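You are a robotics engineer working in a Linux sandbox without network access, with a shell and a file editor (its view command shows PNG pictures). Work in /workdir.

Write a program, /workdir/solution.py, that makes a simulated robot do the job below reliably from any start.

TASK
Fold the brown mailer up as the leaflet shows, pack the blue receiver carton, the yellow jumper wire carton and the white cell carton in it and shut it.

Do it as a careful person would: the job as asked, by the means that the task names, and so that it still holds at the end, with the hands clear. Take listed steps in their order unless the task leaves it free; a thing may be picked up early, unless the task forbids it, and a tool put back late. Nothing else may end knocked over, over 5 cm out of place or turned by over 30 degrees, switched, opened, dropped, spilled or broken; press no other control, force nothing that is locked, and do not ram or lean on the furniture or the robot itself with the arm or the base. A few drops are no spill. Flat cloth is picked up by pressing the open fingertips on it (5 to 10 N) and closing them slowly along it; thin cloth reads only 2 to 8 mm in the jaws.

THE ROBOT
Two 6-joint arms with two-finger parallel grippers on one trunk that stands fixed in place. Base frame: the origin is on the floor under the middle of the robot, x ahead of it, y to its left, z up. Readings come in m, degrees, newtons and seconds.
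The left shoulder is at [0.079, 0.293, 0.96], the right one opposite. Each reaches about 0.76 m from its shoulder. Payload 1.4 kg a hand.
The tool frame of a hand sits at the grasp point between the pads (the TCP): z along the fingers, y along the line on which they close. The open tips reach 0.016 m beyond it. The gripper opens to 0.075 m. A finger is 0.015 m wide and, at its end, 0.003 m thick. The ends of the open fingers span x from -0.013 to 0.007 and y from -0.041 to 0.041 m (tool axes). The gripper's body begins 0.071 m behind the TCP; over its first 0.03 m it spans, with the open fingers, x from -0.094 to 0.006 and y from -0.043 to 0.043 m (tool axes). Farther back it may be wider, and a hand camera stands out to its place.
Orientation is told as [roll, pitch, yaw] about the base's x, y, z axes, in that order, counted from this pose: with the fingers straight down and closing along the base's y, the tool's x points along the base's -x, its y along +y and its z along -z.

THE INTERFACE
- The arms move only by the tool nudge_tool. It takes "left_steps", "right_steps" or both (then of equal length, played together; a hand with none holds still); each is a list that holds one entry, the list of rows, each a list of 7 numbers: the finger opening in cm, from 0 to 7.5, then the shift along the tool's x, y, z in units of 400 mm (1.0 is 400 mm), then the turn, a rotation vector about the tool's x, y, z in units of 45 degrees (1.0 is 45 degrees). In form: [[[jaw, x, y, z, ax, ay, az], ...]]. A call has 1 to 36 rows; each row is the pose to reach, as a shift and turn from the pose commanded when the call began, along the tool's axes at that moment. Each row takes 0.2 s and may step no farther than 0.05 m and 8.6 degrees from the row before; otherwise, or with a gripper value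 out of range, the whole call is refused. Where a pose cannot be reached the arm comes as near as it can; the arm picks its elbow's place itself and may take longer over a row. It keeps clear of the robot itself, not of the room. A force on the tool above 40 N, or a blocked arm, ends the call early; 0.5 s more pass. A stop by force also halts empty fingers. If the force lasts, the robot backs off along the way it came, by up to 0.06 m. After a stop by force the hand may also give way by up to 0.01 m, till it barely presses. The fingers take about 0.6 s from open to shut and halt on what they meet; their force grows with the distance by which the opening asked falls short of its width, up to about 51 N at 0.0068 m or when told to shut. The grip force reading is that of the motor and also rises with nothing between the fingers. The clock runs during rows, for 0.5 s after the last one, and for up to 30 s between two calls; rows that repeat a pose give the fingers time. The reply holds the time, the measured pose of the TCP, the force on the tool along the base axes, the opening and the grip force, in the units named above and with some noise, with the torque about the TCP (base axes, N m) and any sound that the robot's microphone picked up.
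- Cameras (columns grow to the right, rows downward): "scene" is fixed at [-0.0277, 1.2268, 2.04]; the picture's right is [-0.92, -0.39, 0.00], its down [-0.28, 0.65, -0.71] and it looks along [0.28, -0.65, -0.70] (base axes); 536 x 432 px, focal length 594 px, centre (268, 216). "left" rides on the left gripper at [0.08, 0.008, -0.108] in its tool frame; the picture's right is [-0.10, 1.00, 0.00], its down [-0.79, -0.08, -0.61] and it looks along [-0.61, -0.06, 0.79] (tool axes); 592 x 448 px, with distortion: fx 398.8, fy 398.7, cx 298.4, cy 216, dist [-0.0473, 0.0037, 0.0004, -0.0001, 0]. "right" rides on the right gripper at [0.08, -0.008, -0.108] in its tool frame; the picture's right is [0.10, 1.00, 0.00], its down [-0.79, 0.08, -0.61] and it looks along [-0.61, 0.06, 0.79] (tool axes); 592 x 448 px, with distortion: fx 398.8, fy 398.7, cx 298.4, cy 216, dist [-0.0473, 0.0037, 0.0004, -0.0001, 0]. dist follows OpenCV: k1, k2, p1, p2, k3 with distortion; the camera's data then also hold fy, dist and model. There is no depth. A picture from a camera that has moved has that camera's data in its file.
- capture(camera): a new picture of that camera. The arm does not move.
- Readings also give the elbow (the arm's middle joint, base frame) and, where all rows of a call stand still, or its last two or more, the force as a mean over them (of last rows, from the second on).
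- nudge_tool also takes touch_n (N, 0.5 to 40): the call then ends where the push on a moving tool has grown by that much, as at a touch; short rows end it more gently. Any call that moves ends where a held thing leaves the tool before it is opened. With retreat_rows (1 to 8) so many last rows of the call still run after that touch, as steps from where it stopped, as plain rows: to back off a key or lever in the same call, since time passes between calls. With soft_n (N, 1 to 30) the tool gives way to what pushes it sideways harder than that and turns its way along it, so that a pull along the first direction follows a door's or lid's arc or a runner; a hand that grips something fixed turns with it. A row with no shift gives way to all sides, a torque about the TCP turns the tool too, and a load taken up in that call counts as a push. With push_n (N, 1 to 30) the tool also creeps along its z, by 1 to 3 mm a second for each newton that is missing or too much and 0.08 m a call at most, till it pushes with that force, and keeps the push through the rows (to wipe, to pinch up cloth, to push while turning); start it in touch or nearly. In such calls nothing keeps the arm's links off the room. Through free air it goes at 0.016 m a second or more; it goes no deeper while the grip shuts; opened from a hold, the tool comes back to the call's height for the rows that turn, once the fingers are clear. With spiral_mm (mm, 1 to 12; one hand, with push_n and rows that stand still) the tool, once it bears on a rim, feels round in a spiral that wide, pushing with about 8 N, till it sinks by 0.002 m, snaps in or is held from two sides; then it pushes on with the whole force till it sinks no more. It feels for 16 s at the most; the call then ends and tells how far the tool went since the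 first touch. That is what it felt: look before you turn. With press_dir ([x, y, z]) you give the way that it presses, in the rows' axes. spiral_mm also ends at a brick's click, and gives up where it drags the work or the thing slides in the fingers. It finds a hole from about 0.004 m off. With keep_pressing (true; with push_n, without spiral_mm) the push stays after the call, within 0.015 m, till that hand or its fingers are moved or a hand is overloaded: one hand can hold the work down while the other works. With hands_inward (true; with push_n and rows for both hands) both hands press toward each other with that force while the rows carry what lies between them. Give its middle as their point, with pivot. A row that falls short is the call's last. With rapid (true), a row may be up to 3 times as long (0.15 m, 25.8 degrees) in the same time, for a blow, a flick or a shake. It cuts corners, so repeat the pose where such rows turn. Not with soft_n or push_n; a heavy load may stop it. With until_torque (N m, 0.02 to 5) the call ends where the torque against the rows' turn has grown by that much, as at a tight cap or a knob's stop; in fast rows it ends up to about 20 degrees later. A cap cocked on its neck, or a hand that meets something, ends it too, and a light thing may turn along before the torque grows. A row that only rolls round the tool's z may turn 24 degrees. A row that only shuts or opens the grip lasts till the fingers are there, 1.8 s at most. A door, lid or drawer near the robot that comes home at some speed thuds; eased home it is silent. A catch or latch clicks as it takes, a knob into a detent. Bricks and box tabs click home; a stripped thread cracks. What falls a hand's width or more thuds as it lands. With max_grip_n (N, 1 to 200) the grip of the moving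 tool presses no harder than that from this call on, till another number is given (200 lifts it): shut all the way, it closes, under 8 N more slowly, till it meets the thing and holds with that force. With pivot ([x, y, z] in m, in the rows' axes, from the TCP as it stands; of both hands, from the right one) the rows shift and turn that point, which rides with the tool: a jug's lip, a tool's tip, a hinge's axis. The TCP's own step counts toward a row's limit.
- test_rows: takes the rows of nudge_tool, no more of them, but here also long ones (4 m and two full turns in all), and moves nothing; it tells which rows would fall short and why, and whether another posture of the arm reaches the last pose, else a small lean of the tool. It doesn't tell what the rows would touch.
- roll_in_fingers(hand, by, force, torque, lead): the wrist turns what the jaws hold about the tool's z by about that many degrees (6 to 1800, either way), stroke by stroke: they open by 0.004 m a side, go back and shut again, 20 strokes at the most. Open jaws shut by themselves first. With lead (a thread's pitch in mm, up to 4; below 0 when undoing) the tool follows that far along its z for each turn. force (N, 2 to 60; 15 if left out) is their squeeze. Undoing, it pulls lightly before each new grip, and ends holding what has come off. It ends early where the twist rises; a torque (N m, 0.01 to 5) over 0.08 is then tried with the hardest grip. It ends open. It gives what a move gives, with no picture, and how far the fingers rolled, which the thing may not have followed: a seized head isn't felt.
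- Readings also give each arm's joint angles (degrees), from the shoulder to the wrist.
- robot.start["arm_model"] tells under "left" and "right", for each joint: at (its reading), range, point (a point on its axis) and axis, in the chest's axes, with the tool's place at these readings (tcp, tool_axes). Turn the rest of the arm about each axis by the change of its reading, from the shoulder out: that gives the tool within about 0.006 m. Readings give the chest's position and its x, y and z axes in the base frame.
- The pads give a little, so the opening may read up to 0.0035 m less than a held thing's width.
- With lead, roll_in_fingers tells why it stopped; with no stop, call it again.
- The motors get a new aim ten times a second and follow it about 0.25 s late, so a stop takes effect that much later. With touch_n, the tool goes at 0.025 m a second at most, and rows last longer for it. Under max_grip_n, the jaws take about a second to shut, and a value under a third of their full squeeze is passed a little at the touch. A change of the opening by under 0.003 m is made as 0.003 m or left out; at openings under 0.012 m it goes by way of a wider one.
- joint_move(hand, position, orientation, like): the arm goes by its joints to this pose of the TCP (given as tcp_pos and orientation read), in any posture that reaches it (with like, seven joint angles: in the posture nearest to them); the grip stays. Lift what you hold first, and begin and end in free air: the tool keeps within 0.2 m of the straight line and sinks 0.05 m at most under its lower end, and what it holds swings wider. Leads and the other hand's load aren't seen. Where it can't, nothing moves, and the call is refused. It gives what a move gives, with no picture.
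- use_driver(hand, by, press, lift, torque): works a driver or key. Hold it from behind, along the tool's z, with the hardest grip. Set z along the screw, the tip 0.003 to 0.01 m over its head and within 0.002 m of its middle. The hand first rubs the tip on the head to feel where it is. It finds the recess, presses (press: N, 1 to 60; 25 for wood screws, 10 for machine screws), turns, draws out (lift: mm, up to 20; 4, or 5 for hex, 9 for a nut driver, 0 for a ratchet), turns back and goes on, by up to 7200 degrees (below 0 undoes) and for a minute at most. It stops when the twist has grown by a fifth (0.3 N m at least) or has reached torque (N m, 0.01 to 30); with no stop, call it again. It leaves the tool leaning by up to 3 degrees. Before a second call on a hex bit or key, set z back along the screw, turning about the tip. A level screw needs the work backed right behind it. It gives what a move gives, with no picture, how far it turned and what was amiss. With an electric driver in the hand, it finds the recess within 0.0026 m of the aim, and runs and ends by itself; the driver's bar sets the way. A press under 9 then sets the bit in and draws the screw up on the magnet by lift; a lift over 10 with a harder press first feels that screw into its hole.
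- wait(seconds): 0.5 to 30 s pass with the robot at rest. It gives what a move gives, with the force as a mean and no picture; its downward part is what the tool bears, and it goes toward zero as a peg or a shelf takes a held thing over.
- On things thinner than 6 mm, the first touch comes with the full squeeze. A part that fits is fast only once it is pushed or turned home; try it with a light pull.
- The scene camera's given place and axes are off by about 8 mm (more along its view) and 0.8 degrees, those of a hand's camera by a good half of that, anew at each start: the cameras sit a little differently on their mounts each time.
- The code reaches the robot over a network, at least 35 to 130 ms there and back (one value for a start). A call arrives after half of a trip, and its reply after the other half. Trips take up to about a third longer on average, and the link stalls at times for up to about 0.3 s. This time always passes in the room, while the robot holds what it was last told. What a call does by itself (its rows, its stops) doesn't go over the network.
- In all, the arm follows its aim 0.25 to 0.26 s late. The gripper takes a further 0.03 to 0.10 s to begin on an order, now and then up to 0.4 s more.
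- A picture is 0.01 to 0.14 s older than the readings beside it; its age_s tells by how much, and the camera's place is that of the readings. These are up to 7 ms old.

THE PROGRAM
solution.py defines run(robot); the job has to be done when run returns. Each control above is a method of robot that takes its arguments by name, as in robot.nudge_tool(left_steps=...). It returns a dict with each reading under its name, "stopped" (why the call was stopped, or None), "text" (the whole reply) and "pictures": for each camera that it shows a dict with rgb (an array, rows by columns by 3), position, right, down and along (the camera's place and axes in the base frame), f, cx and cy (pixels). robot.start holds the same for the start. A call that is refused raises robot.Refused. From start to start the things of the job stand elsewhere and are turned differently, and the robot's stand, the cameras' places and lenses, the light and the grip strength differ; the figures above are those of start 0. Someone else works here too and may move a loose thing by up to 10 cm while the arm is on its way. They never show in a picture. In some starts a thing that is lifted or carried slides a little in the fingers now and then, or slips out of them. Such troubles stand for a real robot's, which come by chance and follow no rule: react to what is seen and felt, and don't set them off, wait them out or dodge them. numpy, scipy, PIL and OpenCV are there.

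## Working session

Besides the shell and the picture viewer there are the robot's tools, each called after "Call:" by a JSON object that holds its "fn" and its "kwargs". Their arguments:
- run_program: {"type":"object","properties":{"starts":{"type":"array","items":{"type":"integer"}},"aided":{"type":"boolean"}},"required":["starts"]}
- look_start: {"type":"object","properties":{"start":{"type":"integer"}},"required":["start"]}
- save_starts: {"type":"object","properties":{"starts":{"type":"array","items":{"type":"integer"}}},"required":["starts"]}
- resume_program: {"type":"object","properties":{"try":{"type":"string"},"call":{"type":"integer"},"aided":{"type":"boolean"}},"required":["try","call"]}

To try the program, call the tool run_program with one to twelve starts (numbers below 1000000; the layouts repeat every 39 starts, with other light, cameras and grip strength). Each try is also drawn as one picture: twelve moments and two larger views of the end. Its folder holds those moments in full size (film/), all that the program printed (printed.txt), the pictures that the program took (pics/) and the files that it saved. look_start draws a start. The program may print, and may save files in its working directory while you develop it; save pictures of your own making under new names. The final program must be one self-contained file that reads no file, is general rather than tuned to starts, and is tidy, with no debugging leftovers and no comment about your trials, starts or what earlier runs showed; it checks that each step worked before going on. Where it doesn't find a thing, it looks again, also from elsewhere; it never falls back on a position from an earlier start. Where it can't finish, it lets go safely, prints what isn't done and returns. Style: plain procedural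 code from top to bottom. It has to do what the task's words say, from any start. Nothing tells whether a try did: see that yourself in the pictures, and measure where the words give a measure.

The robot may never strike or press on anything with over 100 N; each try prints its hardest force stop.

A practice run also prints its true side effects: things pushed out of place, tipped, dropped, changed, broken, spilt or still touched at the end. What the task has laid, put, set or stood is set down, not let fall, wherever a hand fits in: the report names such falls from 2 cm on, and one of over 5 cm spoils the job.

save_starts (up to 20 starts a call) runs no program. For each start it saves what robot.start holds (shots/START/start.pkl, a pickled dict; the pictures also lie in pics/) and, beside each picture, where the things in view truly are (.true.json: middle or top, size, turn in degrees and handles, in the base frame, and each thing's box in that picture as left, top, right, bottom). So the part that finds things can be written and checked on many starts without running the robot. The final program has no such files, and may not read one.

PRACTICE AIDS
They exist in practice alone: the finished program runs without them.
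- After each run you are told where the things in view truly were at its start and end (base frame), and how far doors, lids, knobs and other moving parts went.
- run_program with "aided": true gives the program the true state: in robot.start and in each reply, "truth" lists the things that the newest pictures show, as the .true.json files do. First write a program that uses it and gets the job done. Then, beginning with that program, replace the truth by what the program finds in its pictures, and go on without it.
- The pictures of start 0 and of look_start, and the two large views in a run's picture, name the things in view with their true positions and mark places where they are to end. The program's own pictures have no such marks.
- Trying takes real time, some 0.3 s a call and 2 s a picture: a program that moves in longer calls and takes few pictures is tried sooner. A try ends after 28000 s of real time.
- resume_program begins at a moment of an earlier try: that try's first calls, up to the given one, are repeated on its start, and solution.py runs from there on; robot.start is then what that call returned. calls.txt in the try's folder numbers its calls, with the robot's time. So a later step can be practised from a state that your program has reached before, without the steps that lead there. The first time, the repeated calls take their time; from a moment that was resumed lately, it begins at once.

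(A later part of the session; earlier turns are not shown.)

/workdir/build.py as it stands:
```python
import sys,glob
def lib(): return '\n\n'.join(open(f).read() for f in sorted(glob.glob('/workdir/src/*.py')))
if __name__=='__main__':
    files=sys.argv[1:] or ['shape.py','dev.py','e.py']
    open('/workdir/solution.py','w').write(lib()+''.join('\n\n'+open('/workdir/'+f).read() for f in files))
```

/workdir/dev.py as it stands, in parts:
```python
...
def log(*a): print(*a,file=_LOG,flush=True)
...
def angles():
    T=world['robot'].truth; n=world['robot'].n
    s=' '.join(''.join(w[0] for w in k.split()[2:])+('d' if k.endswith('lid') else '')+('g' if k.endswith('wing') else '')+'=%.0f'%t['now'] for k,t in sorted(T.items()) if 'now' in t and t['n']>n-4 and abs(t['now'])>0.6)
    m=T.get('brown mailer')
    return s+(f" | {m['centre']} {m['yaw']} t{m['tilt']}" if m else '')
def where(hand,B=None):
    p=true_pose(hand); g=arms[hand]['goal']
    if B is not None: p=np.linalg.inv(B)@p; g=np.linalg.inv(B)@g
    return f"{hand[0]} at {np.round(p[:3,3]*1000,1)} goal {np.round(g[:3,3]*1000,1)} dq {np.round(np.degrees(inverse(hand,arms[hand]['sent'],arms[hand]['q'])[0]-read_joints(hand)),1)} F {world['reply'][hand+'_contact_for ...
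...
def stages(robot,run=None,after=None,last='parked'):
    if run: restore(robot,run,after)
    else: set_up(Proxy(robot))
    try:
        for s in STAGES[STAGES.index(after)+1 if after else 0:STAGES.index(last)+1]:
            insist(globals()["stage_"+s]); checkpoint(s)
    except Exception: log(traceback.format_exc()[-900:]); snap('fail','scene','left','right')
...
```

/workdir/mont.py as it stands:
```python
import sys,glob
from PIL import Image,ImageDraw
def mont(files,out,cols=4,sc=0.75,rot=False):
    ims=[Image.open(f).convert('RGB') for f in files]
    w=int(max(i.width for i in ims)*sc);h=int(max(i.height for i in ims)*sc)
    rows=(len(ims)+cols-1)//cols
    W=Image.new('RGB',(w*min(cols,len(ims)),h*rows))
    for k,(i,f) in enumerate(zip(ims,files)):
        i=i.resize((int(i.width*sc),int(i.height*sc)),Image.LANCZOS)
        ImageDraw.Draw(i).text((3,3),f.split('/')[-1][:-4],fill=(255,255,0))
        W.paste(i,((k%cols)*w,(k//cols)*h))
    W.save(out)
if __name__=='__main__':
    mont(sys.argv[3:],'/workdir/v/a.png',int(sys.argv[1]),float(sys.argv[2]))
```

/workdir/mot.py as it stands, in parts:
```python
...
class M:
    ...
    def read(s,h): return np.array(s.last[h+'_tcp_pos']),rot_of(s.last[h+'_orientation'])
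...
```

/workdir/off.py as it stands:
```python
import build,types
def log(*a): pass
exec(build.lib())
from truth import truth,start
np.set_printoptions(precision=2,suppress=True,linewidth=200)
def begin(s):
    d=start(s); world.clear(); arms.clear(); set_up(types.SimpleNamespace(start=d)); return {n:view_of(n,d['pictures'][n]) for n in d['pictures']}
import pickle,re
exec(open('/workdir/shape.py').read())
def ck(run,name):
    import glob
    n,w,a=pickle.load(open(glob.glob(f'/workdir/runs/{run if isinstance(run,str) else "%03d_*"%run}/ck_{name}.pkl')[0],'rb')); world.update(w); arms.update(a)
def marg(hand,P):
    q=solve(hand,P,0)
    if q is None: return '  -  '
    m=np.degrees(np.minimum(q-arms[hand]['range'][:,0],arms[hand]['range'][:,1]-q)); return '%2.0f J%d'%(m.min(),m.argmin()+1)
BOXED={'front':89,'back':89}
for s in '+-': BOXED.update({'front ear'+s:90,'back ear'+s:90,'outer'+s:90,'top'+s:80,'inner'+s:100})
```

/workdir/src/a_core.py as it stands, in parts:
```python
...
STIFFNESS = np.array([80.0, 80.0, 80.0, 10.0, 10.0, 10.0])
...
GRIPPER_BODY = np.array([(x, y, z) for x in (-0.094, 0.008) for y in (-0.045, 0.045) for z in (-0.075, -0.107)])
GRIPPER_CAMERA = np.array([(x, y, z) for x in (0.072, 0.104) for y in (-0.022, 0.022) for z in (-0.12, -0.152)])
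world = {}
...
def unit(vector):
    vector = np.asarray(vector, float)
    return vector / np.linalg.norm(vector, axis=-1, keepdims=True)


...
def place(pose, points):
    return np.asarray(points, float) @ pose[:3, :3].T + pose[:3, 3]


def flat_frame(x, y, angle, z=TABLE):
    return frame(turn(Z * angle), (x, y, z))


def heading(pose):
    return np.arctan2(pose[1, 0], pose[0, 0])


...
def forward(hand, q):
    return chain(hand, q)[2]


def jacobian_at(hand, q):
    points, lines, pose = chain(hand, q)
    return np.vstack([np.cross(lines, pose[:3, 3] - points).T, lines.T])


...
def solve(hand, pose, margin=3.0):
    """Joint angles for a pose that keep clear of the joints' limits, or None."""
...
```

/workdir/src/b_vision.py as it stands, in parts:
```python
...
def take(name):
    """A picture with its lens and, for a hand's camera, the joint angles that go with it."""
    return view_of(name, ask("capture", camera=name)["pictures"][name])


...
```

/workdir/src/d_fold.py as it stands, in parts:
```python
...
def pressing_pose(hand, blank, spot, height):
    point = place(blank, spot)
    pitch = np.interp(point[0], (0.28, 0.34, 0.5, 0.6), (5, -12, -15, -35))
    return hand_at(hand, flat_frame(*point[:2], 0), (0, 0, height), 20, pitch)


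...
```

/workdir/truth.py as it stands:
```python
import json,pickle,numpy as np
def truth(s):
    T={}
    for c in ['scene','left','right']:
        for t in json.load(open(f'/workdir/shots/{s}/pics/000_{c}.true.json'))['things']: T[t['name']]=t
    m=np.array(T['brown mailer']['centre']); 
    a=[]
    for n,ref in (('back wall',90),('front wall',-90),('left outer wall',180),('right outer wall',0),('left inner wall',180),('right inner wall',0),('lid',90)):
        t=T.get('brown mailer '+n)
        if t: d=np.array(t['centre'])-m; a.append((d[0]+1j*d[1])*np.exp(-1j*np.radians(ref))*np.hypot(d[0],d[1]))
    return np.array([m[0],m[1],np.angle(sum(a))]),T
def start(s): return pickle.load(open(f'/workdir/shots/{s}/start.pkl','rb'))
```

View /workdir/v/a.png

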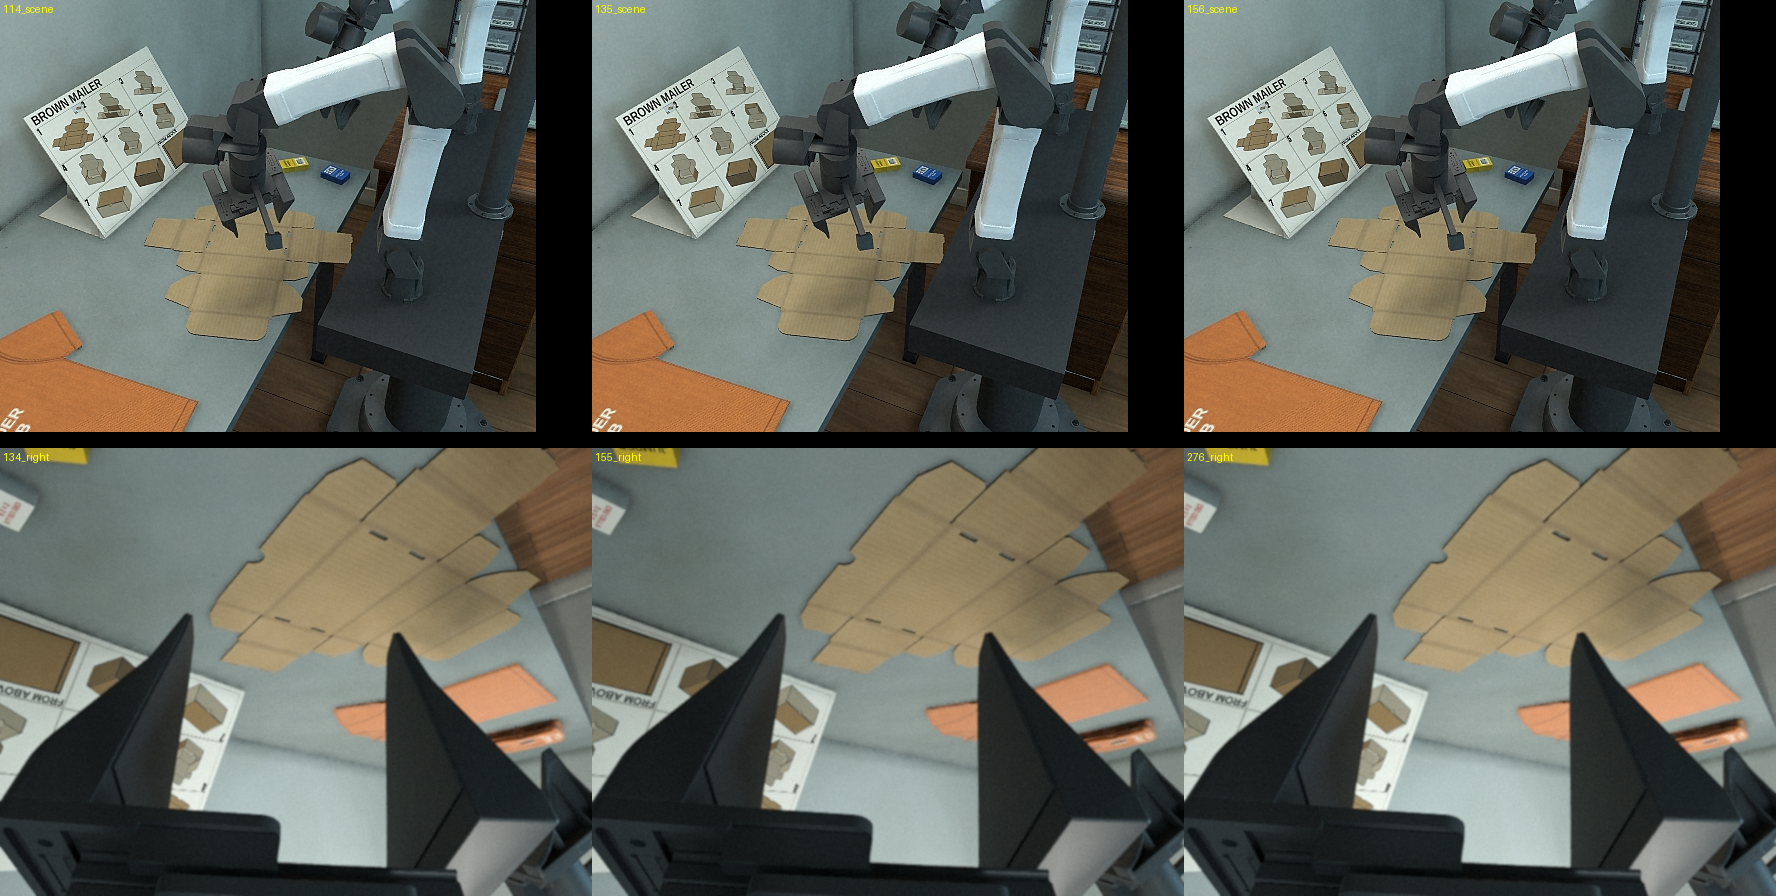

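```bash
cd /workdir && P=runs/137_start421/film; python3 mont.py 3 1.0 $P/05_148s.png $P/06_186s.png $P/07_225s.png $P/08_268s.png $P/09_332s.png $P/11_444s.png; sed -n 85,135p runs/137_start421/calls.txt | tr '\n' ';'; cat > e.py <<'EOF'
_stroke=stroke
def stroke(path,spots):
    log('from',path[0][:2,3],np.degrees(heading(path[0])),'to',path[-1][:2,3],np.degrees(heading(path[-1])))
    global move
    m=move
    def move(paths,*a,**k):
        m(paths,*a,**k)
        if len(paths)==2:
            take('scene'); log('   ',where('left')); log('   ',where('right')); log('   ',angles())
    try: _stroke(path,spots)
    finally: move=m
def run(robot): stages(robot,last='placed')
EOF
python3 build.py
```

```text
85 181.4 s nudge_tool;86 186.0 s nudge_tool;87 188.5 s nudge_tool;88 191.5 s nudge_tool;89 194.7 s nudge_tool;90 194.8 s capture;91 194.9 s capture;92 199.9 s nudge_tool;93 202.6 s nudge_tool;94 203.8 s nudge_tool;95 205.8 s nudge_tool;96 206.9 s nudge_tool;97 207.7 s joint_move;98 208.6 s joint_move;99 209.4 s joint_move;100 210.2 s joint_move;101 211.1 s joint_move;102 212.3 s nudge_tool;103 213.9 s nudge_tool;104 214.7 s joint_move;105 215.9 s nudge_tool;106 217.6 s nudge_tool;107 221.9 s nudge_tool;108 225.0 s nudge_tool;109 225.1 s capture;110 225.3 s capture;111 229.6 s nudge_tool;112 232.2 s nudge_tool;113 233.4 s nudge_tool;114 235.5 s nudge_tool;115 236.6 s nudge_tool;116 237.4 s joint_move;117 238.3 s joint_move;118 239.1 s joint_move;119 239.9 s joint_move;120 240.7 s joint_move;121 241.9 s nudge_tool;122 243.6 s nudge_tool;123 244.4 s joint_move;124 245.6 s nudge_tool;125 247.2 s nudge_tool;126 251.6 s nudge_tool;127 254.7 s nudge_tool;128 254.8 s capture;129 254.9 s capture;130 259.6 s nudge_tool;131 262.3 s nudge_tool;132 263.5 s nudge_tool;133 265.5 s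 nudge_tool;134 266.6 s nudge_tool;135 267.5 s joint_move;
```

View /workdir/v/a.png

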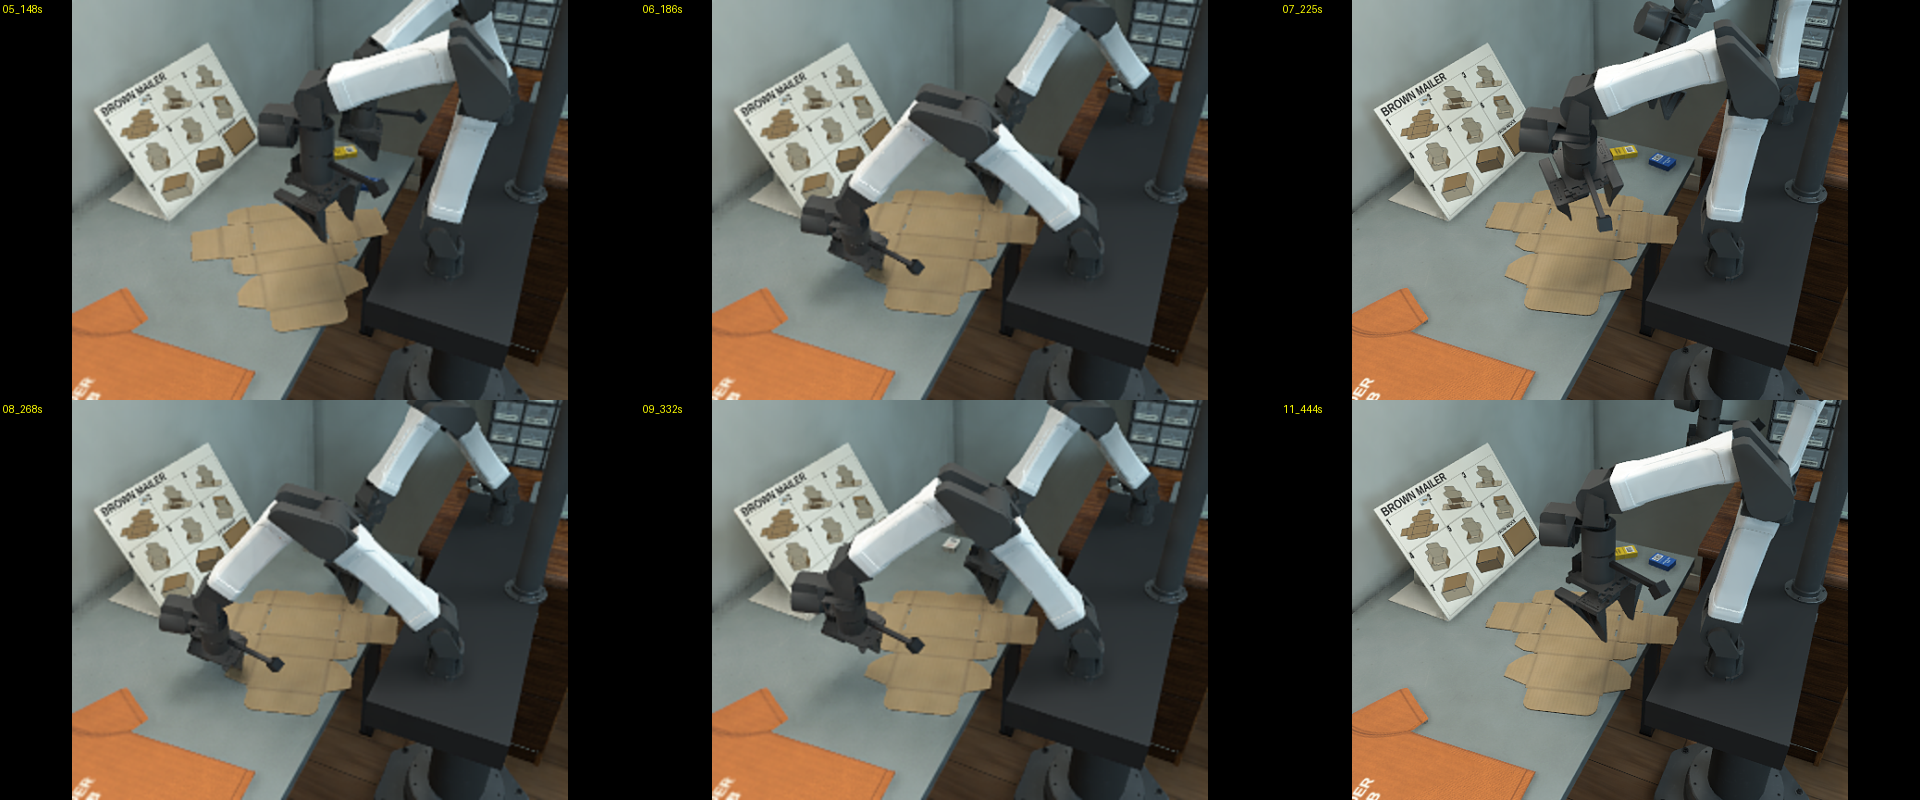

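Call:
{"fn": "run_program", "kwargs": {"starts": [421], "aided": true}}

```text
start 421: the program ran to its end; ended at 425 s after 266 calls; force stops 0; side effects: none; picture: runs/138_start421/film.png
truly, at the start (base frame, m): brown mailer middle [0.426, 0.21, 0.741], turned 35.0 degrees; blue receiver carton middle [0.318, -0.034, 0.748], turned 93.0 degrees; brown mailer inside top [0.424, 0.214, 0.743], turned 35.0 degrees; yellow jumper wire carton middle [0.399, -0.125, 0.748], turned -51.0 degrees; white cell carton middle [0.486, -0.119, 0.749], turned 3.0 degrees; brown mailer left back ear middle [0.287, 0.215, 0.741], turned to 0.0 degrees (shut 90.0, open 0.0); brown mailer left outer wall middle [0.326, 0.14, 0.741], turned to -0.0 degrees (shut 90.0, open 0.0); brown mailer back wall middle [0.376, 0.28, 0.741], turned to -0.0 degrees (shut 90.0, open 0.0); brown mailer left wall top middle [0.298, 0.119, 0.741], turned to 0.0 degrees (shut 90.0, open 0.0); brown mailer left inner wall middle [0.27, 0.1, 0.741], turned to 0.0 degrees (shut 90.0, open 0.0); brown mailer left front ear middle [0.384, 0.077, 0.741], turned to -0.0 degrees (shut 90.0, open 0.0); brown mailer left lid wing middle [0.244, 0.289, 0.741], turned to 0.0 degrees (shut 90.0, open 0.0); brown mailer front wall middle [0.475, 0.141, 0.741], turned to 0.0 degrees (shut 90.0, open 0.0); brown mailer lid middle [0.328, 0.349, 0.741], turned to -0.0 degrees (shut 90.0, open 0.0); brown mailer right back ear middle [0.468, 0.343, 0.741], turned to 0.0 degrees (shut 90.0, open 0.0); brown mailer right outer wall middle [0.526, 0.281, 0.741], turned to -0.0 degrees (shut 90.0, open 0.0)
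truly, at the end (base frame, m): brown mailer middle [0.417, 0.165, 0.742], turned 16.0 degrees; blue receiver carton middle [0.322, -0.146, 0.748], turned 78.0 degrees; brown mailer inside top [0.416, 0.168, 0.743], turned 16.0 degrees; yellow jumper wire carton middle [0.437, -0.148, 0.748], turned -52.0 degrees; white cell carton middle [0.533, -0.147, 0.749], turned 2.0 degrees; brown mailer lid middle [0.37, 0.327, 0.741], turned to 0.0 degrees (shut 90.0, open 0.0); brown mailer left lid wing middle [0.271, 0.299, 0.742], turned to 0.1 degrees (shut 90.0, open 0.0); brown mailer tuck flap middle [0.347, 0.404, 0.742], turned to 0.2 degrees (shut 90.0, open 0.0); brown mailer back wall middle [0.393, 0.247, 0.742], turned to -0.0 degrees (shut 90.0, open 0.0); brown mailer left back ear middle [0.287, 0.214, 0.742], turned to 0.0 degrees (shut 90.0, open 0.0); brown mailer left front ear middle [0.333, 0.053, 0.741], turned to -0.0 degrees (shut 90.0, open 0.0); brown mailer right lid wing middle [0.468, 0.356, 0.741], turned to 0.0 degrees (shut 90.0, open 0.0); brown mailer right back ear middle [0.5, 0.276, 0.742], turned to 0.1 degrees (shut 90.0, open 0.0); brown mailer left wall top middle [0.266, 0.121, 0.742], turned to -0.0 degrees (shut 90.0, open 0.0); brown mailer left inner wall middle [0.233, 0.111, 0.742], turned to -0.0 degrees (shut 90.0, open 0.0); brown mailer front wall middle [0.441, 0.083, 0.742], turned to 0.0 degrees (shut 90.0, open 0.0)
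truly, parts that move: brown mailer left back ear turns from 90 (shut) to 0 (open) degrees: 0 at the start, 0 to 0.1 on the way, 0 at the end; brown mailer left outer wall turns from 90 (shut) to 0 (open) degrees: -0 at the start, -0 to -0 on the way, 0 at the end; brown mailer back wall turns from 90 (shut) to 0 (open) degrees: -0 at the start, -0 to -0 on the way, -0 at the end; brown mailer left wall top turns from 90 (shut) to 0 (open) degrees: 0 at the start, 0 to 0 on the way, -0 at the end; brown mailer left inner wall turns from 90 (shut) to 0 (open) degrees: 0 at the start, 0 to 0 on the way, -0 at the end; brown mailer left front ear turns from 90 (shut) to 0 (open) degrees: -0 at the start, -0.1 to -0 on the way, -0 at the end; brown mailer left lid wing turns from 90 (shut) to 0 (open) degrees: 0 at the start, 0 to 0.1 on the way, 0.1 at the end; brown mailer front wall turns from 90 (shut) to 0 (open) degrees: 0 at the start, 0 to 0 on the way, 0 at the end
```

```bash
cd /workdir && grep -v "  fit\|  carton" runs/138_start421/log.txt | cut -c1-260 | sed -n 18,75p
```

```text
drag blue [ 0.3197 -0.0293  0.7577] [ 0.3225 -0.144   0.757 ]
carton blue [ 0.321 -0.035  0.734] err [ 0.6 -2. ] 0.6
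touch -1.2
carton blue [ 0.319 -0.148  0.74 ] err [-6.5 -2.6] -0.4
from [0.4271 0.2118] 35.66388875728621 to [0.4143 0.1686] 17.831944378643104
stroke {'left': array([0.105, 0.175, 0.   ]), 'right': array([-0.11 , -0.083,  0.   ])}
    l at [404.7 413.6 751.7] goal [410.4 415.2 755. ] dq [-0.3  1.2 -0.1 -1.  -1.1  1. ] F [-0.9, 0.2, 0.7]
    r at [381.1  78.8 748. ] goal [386.1  80.3 755. ] dq [ 0.2  0.6  0.6 -1.2 -0.9  0.6] F [0.7, -0.4, 1.7]
     | [0.426, 0.21, 0.741] 35.0 t0
    l at [407.3 416.2 744.9] goal [410.4 415.2 743. ] dq [-0.2  4.1  1.3 -2.7  1.6 -0.2] F [-1.6, -0.7, 14.6]
    r at [382.6  81.  742.1] goal [386.1  80.3 743. ] dq [ 0.1  4.3  2.7  2.1  1.1 -0.1] F [1.9, 0.9, 10.8]
     | [0.426, 0.21, 0.741] 35.0 t0
    l at [469.4 362.4 745.8] goal [460.7 367.4 743. ] dq [ 1.3  3.6 -0.6 -3.   0.9  0.5] F [-7.7, 2.1, 10.2]
    r at [326.   52.7 743.3] goal [335.   55.9 743. ] dq [ 0.7  2.4  2.8 10.5 -0.7 -1.9] F [6.4, 4.1, 6.9]
     | [0.417, 0.164, 0.742] 16.0 t0
    l at [461.9 364.5 811.2] goal [460.7 367.4 810. ] dq [ 0.1 -1.5 -1.3  1.4  1.2  0.2] F [0.1, -0.4, -3.2]
    r at [336.6  58.  809.5] goal [335.   55.9 810. ] dq [ 0.1 -2.  -1.2  1.9 -0.4 -0.6] F [-1.1, -0.6, -4.5]
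     | [0.417, 0.164, 0.742] 17.0 t0
look r   err [0.5 0.3] -0.4 moved [ 4. -3.]
from [0.4185 0.1659] 16.698395597267584 to [0.4093 0.1474] 8.349197798633792
stroke {'left': array([0.105, 0.175, 0.   ]), 'right': array([-0.11 , -0.083,  0.   ])}
    l at [462.  363.4 750.5] goal [468.8 363.7 755. ] dq [-0.1  1.   0.1 -1.4  1.2  0.9] F [-0.9, -1.1, 1.2]
    r at [333.3  53.7 750. ] goal [337.   54.8 755. ] dq [ 0.1  0.7  0.9 -1.5  0.9  0.5] F [0.9, -0.3, 1.9]
     | [0.417, 0.164, 0.742] 17.0 t0
    l at [463.6 365.4 744. ] goal [468.8 363.7 743. ] dq [-0.   4.2  1.7 -2.3  4.   0. ] F [-4.6, -0.7, 14.6]
    r at [334.9  55.1 742.4] goal [337.   54.8 743. ] dq [ 0.1  4.   2.4  2.1  3.2 -0.3] F [0.9, -0.1, 15.9]
     | [0.417, 0.164, 0.741] 17.0 t0
  ! 102  right hand out of reach, approached as far as the arm can: row 2 (row 2: the arm would meet the robot's body; short by 0.012 m and 3.0 degrees)
HINDERED place a pose was out of reach
look r   err [0.7 0.5] -0.2 moved [0. 0.]
from [0.4188 0.1661] 16.49130991188137 to [0.4095 0.1475] 8.245654955940685
stroke {'left': array([0.105, 0.175, 0.   ]), 'right': array([-0.11 , -0.083,  0.   ])}
    l at [465.4 363.6 752.2] goal [469.8 363.7 755. ] dq [ 0.   1.2  0.3 -1.3  1.1  0.8] F [-0.3, -0.7, 1.5]
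    r at [333.3  53.5 752.4] goal [336.9  55.3 755. ] dq [ 0.2  1.1  0.9 -1.9  0.9  0.5] F [-0.1, -0.9, 2.5]
     | [0.417, 0.164, 0.742] 16.0 t0
    l at [468.  366.  744.3] goal [469.8 363.7 743. ] dq [ 0.1  4.1  1.9 -1.8  3.9 -0. ] F [-1.4, -0.3, 13.3]
    r at [333.5  54.6 742.6] goal [336.9  55.3 743. ] dq [ 0.1  4.1  2.4  1.7  3.1 -0.3] F [1.4, -1.4, 16.7]
     | [0.417, 0.164, 0.742] 16.0 t0
  ! 123  right hand out of reach, approached as far as the arm can: row 2 (row 2: the arm would meet the robot's body; short by 0.01 m and 2.0 degrees)
HINDERED place a pose was out of reach
look r   err [0.6 0.6] -0.1 moved [-0.  0.]
from [0.4187 0.1661] 16.611955263626044 to [0.4094 0.1476] 8.305977631813022
stroke {'left': array([0.105, 0.175, 0.   ]), 'right': array([-0.11 , -0.083,  0.   ])}
    l at [465.  364.6 750.3] goal [469.3 363.9 755. ] dq [-0.1  0.6  0.8 -1.5  1.   0.8] F [-0.2, -0.3, 2.3]
    r at [333.4  52.  752.9] goal [337.   55.2 755. ] dq [ 0.4  1.3  0.4 -1.7  1.1  0.7] F [0.0, 0.2, 2.4]
     | [0.417, 0.164, 0.742] 16.0 t0
    l at [468.7 367.4 744.3] goal [469.3 363.9 743. ] dq [-0.1  4.   2.1 -1.8  3.7 -0.1] F [0.9, 0.8, 13.4]
    r at [333.7  52.8 742.6] goal [337.   55.2 743. ] dq [ 0.3  4.3  2.1  1.9  3.4 -0.1] F [0.3, 1.5, 13.3]
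     | [0.417, 0.164, 0.742] 16.0 t0
  ! 144  right hand out of reach, approached as far as the arm can: row 2 (row 2: the arm would meet the robot's body; short by 0.008 m and 2.0 degrees)
HINDERED place a pose was out of reach
look r   err [0.6 0.8] -0.2 moved [0. 0.]
from [0.4187 0.1663] 16.546238801935004 to [0.4094 0.1476] 8.273119400967502
stroke {'left': array([0.105, 0.175, 0.   ]), 'right': array([-0.11 , -0.083,  0.   ])}
    l at [464.1 364.6 751.3] goal [469.5 364.  755. ] dq [-0.   1.   0.3 -1.3  1.3  1. ] F [-0.1, -0.3, 1.9]
    r at [332.8  52.2 750.5] goal [336.9  55.4 755. ] dq [ 0.4  1.   0.4 -1.4  1.   0.5] F [1.0, -1.8, 2.0]
     | [0.417, 0.164, 0.742] 16.0 t0
    l at [467.4 366.9 744.2] goal [469.5 364.  743. ] dq [-0.   4.1  1.9 -1.8  4.  -0. ] F [-1.3, -0.1, 13.5]
```

```bash
cd /workdir && cat shape.py | head -60; cat > o47.py <<'EOF'
exec(open('off.py').read())
ck('138_start421','found')
def strained(hand,pose,force):
    q=solve(hand,pose); return forward(hand,q+jacobian_at(hand,q)[:3].T@force/STIFFNESS), q
for (a,b) in (((0.4271,0.2118,35.66),(0.4143,0.1686,17.8)),((0.4185,0.1659,16.7),(0.4093,0.1474,8.35))):
    A,B=[flat_frame(x,y,np.radians(h)) for x,y,h in (a,b)]
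    spot=np.array([-0.11,-0.083,0])
    step=unit((pressing_pose('right',B,spot,0.003)-pressing_pose('right',A,spot,0.003))[:3,3])
    for bl in (A,B):
        P=pressing_pose('right',bl,spot,0.003)
        S,q=strained('right',P,9*(0.6*step-Z))
        for T in (P,S):
            c=place(T,np.vstack([GRIPPER_BODY,GRIPPER_CAMERA])); print(T[:3,3]*1000,c[c[:,0].argmin()]*1000,np.degrees(q))
print(world['near'],world['far'],world['place'])
EOF
python3 o47.py
```

```text
# offline shape model of the arms (needs the library's names)
from scipy.spatial import cKDTree
PROF=np.array([(0,-5,2),(13,-16,4),(25,-27,6),(35,-36,9.5),(50,-50,16),(60,-63,21),(66,-78,24),(71,-94,26),(88,-94,26)])/1000
def boxpts(lo,hi,s=0.008):
    g=[np.linspace(a,b,max(2,int(np.ceil((b-a)/s))+1)) for a,b in zip(lo,hi)]
    P=np.stack(np.meshgrid(*g,indexing='ij'),-1).reshape(-1,3)
    return P[((P==lo)|(P==hi)).any(1)]
def cylpts(c,axis,r,a,b,s=0.01):
    axis=unit(axis);u=unit(np.cross(axis,X if abs(axis[0])<0.9 else Y));v=np.cross(axis,u);out=[]
    for t in np.linspace(a,b,max(2,int(abs(b-a)/s)+1)):
        for rr in ([r] if a<t<b else np.linspace(r,0.003,3)):
            w=np.linspace(0,2*np.pi,max(4,int(2*np.pi*rr/s)),endpoint=False); out.append(c+t*axis+rr*(np.outer(np.cos(w),u)+np.outer(np.sin(w),v)))
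    return np.vstack(out)
def fingerpts(s=0.004):
    out=[]
    for h in np.arange(0,0.0881,s):
        xb=np.interp(h,PROF[:,0],PROF[:,1]);t=np.interp(h,PROF[:,0],PROF[:,2])
        for x in np.linspace(xb,0.0065,int((0.0065-xb)/(s*1.5))+2):
            for y in (np.linspace(0,t,int(t/s)+2) if x in(xb,0.0065) else (0,t)): out.append((x,y,-h))
    return np.array(out)
FP=fingerpts()
BODY=np.vstack([boxpts((-0.094,-0.043,-0.107),(0.008,0.043,-0.083)),cylpts(np.array([-0.044,0,0]),Z,0.029,-0.205,-0.107),boxpts((-0.092,-0.015,-0.13),(-0.072,0.015,-0.107))])
def campts(hand): 
    y=-0.008*SIDE[hand]; return np.vstack([boxpts((-0.016,y-0.004,-0.143),(0.08,y+0.004,-0.135)),boxpts((0.072,y-0.014,-0.152),(0.104,y+0.014,-0.12))])
def grippts(hand,jaw,parts=False):
    d={'f-':(FP+(0,jaw/2,0))*(1,-1,1),'f+':FP+(0,jaw/2,0),'body':BODY,'cam':campts(hand)}
    return d if parts else np.vstack(list(d.values()))
def armpts(hand,q,jaw):
    P,L,T=chain(hand,q); d={k:place(T,v) for k,v in grippts(hand,jaw,True).items()}
    w5=place(T,(-0.044,0,-0.185))
    d['m5']=cylpts(w5,P[4]-w5,0.033,0.03,0.10); d['m4']=cylpts(P[3],L[3],0.032,-0.036,0.036)
    up=np.cross(L[2],unit(P[3]-P[2]))
    d['fore']=cylpts(P[3],P[2]-P[3],0.034,0.0,np.linalg.norm(P[3]-P[2]),0.015)
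    d['upper']=cylpts(P[1],P[2]-P[1],0.036,0.0,np.linalg.norm(P[2]-P[1])+0.03,0.02)
    return d
def clearance(ql,jl,qr,jr):
    A=armpts('left',ql,jl);Bq=armpts('right',qr,jr)
    la=np.concatenate([[k]*len(v) for k,v in A.items()]);lb=np.concatenate([[k]*len(v) for k,v in Bq.items()])
    d,i=cKDTree(np.vstack(list(Bq.values()))).query(np.vstack(list(A.values())),distance_upper_bound=0.12);k=d.argmin()
    return (d[k],la[k],lb[i[k]]) if d[k]<1 else (0.12,'','')
def ik(hand,pose):
    b=np.radians(bearing(hand,pose[:3,3])); best=None
    for q6 in (0,1.5,-1.5):
        q,m=inverse(hand,pose,np.array([b,0.6,1.6,0.9,1.57,q6]))
        if m<1e-4: return q
    return None
def panel_dist(P,box,angles):
    out={}
    for name,T in panel_poses(box,angles).items():
        if name is None: continue
        L=(P-T[:3,3])@T[:3,:3]; C=PANELS[name][3]; a=C; b=np.roll(C,-1,0); d=b-a
        t=np.clip(((L[:,None,:2]-a)*d).sum(-1)/((d*d).sum(-1)+1e-12),0,1); e=np.linalg.norm(L[:,None,:2]-a-t[...,None]*d,axis=-1).min(1)
        cross=((a[:,1]>L[:,None,1])!=(b[:,1]>L[:,None,1]))&(L[:,None,0]<a[:,0]+(L[:,None,1]-a[:,1])*d[:,0]/(d[:,1]+1e-12))
        e=np.where(cross.sum(1)%2==1,0,e); h=np.abs(L[:,2]-0.0015)-0.0015
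        D=np.where(e>0,np.hypot(e,np.maximum(h,0)),h); out[name]=(D.min(),D.argmin())
    return out
def near(hand,pose,jaw,box,angles,within=0.012,other=None):
    q=ik(hand,pose)
    if q is None: return 'UNREACHABLE'
    d=armpts(hand,q,jaw); d.pop('upper'); P=np.vstack(list(d.values())); lab=np.concatenate([[k]*len(v) for k,v in d.items()]); Lp=place(np.linalg.inv(pose),P)
[386.11  80.24 743.  ] [250.88  16.8  852.96] [45.23 48.19 92.25 16.32 85.6  48.42]
[319.45  21.13 695.1 ] [214.21 -17.74 842.8 ] [45.23 48.19 92.25 16.32 85.6  48.42]
[334.94  55.95 743.  ] [204.83  -9.31 857.97] [ 47.23  40.47 107.22  10.4   84.63  50.14]
[272.83  -3.93 703.25] [170.63 -40.01 821.38] [ 47.23  40.47 107.22  10.4   84.63  50.14]
[336.99  54.79 743.  ] [205.57 -10.01 856.72] [ 47.1   40.3  107.59   9.84  85.02  50.05]
[273.71   2.01 704.74] [170.85 -37.11 821.32] [ 47.1   40.3  107.59   9.84  85.02  50.05]
[312.52  49.31 743.  ] [197.63 -20.6  870.74] [ 46.84  40.45 107.35  14.5   79.65  49.2 ]
[256.27  -0.15 710.7 ] [165.22 -42.16 835.78] [ 46.84  40.45 107.35  14.5   79.65  49.2 ]
0.28239040815264077 0.6342705217297755 [0.4  0.13]
```

```bash
cd /workdir && cat dry.py; grep -n "can_press" src/*.py; for f in o40 o41 o42; do echo "== $f"; head -3 $f.py; done
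```

```text
# kinematic dry run: margins of commanded poses per stage/function
exec(open('off.py').read())
import inspect,sys
exec(open('dev.py').read().replace("_LOG=open('log.txt','a')","_LOG=open('/tmp/dry.log','w')"))
move=_move
REC={}
class Fake:
    Refused=RuntimeError; n=0; truth={}
    def wait(s,**k): return {"text":""}
def setreply():
    r=world['reply']=dict(world['reply'])
    for h in HANDS:
        q=arms[h]['q']-arms[h]['offset']; P=forward(h,q); r[h+'_tcp_pos']=place(P,-TIP); r[h+'_orientation']=Rotation.from_matrix(P[:3,:3]@DOWN).as_euler('xyz',degrees=True)
        a=np.zeros(7); a[JOINTS]=np.degrees(q); r[h+'_joint angles']=a; r[h+'_grip_width']=CARTONS[world['carrying']][1] if h=='right' and world['carrying'] else max(arms[h]['jaw'],0.0025)
    r['stopped']=None; r['text']=''
CQ={}
def play(aims,**o):
    names=[f.function for f in inspect.stack()][1:]
    names=[n for n in names if n not in('send','move','go','travel','swing','steer','settle','pinch','<module>','dry','<listcomp>','travel_round','work')][::-1]
    key='/'.join(names[:1]+names[1:][-2:]).replace('stage_','')
    R=REC.setdefault(key,{'J':(99,''),'x':(9,''),'A':(9,''),'E':(999,'')})
    n=min(36,len(next(iter(aims.values()))))
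    for k in range(n):
        for h,rows in aims.items():
            pose,jaw=rows[k]; q,miss=inverse(h,pose,CQ.get(h,arms[h]['q'])); CQ[h]=q; arms[h]['sent'],arms[h]['jaw']=pose,jaw
            m=np.degrees(np.minimum(q-arms[h]['range'][:,0],arms[h]['range'][:,1]-q)); R['J']=min(R['J'],(round(m.min()),h[0]+'J%d'%(m.argmin()+1)))
            R['E']=min(R['E'],(round(np.degrees(q[2])) if miss<1e-3 else -round(miss*1000),h[0]))
            P=place(pose,np.vstack([GRIPPER_BODY,GRIPPER_CAMERA])); 
            d=np.hypot(np.maximum(P[:,0]-0.155,0),np.maximum(P[:,2]-0.87,0))+np.minimum(np.maximum(P[:,0]-0.155,P[:,2]-0.87),0); R['x']=min(R['x'],(round(d.min(),3),h[0]))
        if k%3==0 or k==n-1:
            c=clearance(*[v for h in HANDS for v in (CQ.get(h,arms[h]['q']),arms[h]['jaw'])]); R['A']=min(R['A'],(round(c[0],3),c[1]+'/'+c[2]))
    if 'latch' in names: world['clicks']+=1
    setreply(); return ''
def adopt_pose(h): return forward(h,read_joints(h))
def mark(*a): pass
def fine(*a): pass
def checkpoint(*a): pass
def keep(*a,**k): pass
def cartons(): pass
def take(n): pass
def look(*a,**k):
    if angle_of('lid')>80: world['angles']['lid']=95
def look_carton(*a,**k): pass
def look_flat(): pass
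def calibrate_again(): return True
def find_cartons(*n):
    for k in n: travel_round('right',viewing_pose(world['cartons'][k][:2,3]),0.075)
def spot_carton(view,name,middle,reach,floors=(TABLE,),least=0,swivel=0):
    if reach==0.025: return world['cartons'][name]
    n=list(world['packed']).index(name) if name in world['packed'] else len(world['packed'])
    return bench_of()@flat_frame(0.004,((0.03,-0.032,0) if not REC.get('packed/pack/spread') else (0.052,-0.05,0))[n],0,BOARD)
def locate(*a): return True
def dry(stages_,x=0.43,lim=(10,0.03,0.04,50),prep=None):
    begin(2); world['robot']=Fake(); REC.clear(); CQ.clear()
    world.update(box=flat_frame(x,0.13,0),place=np.array([x,0.13]),angles={},rolled=[],near=0.2,far=0.7,right=-0.15)
    world['cartons']={n:flat_frame(a,-0.14,0.3) for n,a in zip(CARTONS,(0.36,0.45,0.54))}
    for h in HANDS: travel(h,park_pose(h))
    if prep: prep()
    REC.clear()
    for s in stages_: globals()['stage_'+s]()
    for k,R in REC.items():
        t=[f"{a}={R[a][0]} {R[a][1]}" for a,l in zip('JxAE',lim) if R[a][0]<l]
        if t: print(k,' | '.join(t))
    print([l for l in open('/tmp/dry.log').read().split('\n') if 'way' in l])
_pinch=pinch
def pinch(h,p,f=200):
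    _pinch(h,p,f)
    return 0.0025 if inspect.stack()[1].function!='pick' else CARTONS[inspect.stack()[1].frame.f_locals['name']][1]
if __name__=='__main__': dry(STAGES[2:],float(sys.argv[1]))
src/a_core.py:354:def can_press(hand, pose):
src/d_fold.py:220:                     and all(can_press(hand, pressing_pose(hand, blank, spot, up)) for blank in stages for up in (0.003, 0.07))]
src/f_pack.py:67:        if (twist or pitch > -37) and pitch < 37 and lowest > TABLE + 0.014 and can_press("right", pose):
== o40
import glob,re,numpy as np
rows=[]
for f in sorted(glob.glob('runs/*/log.txt')):
== o41
import glob,re,numpy as np
sc={}
for f in sorted(glob.glob('runs/*/log.txt')):
== o42
exec(open('/workdir/off.py').read())
import sys
import truth as T
```

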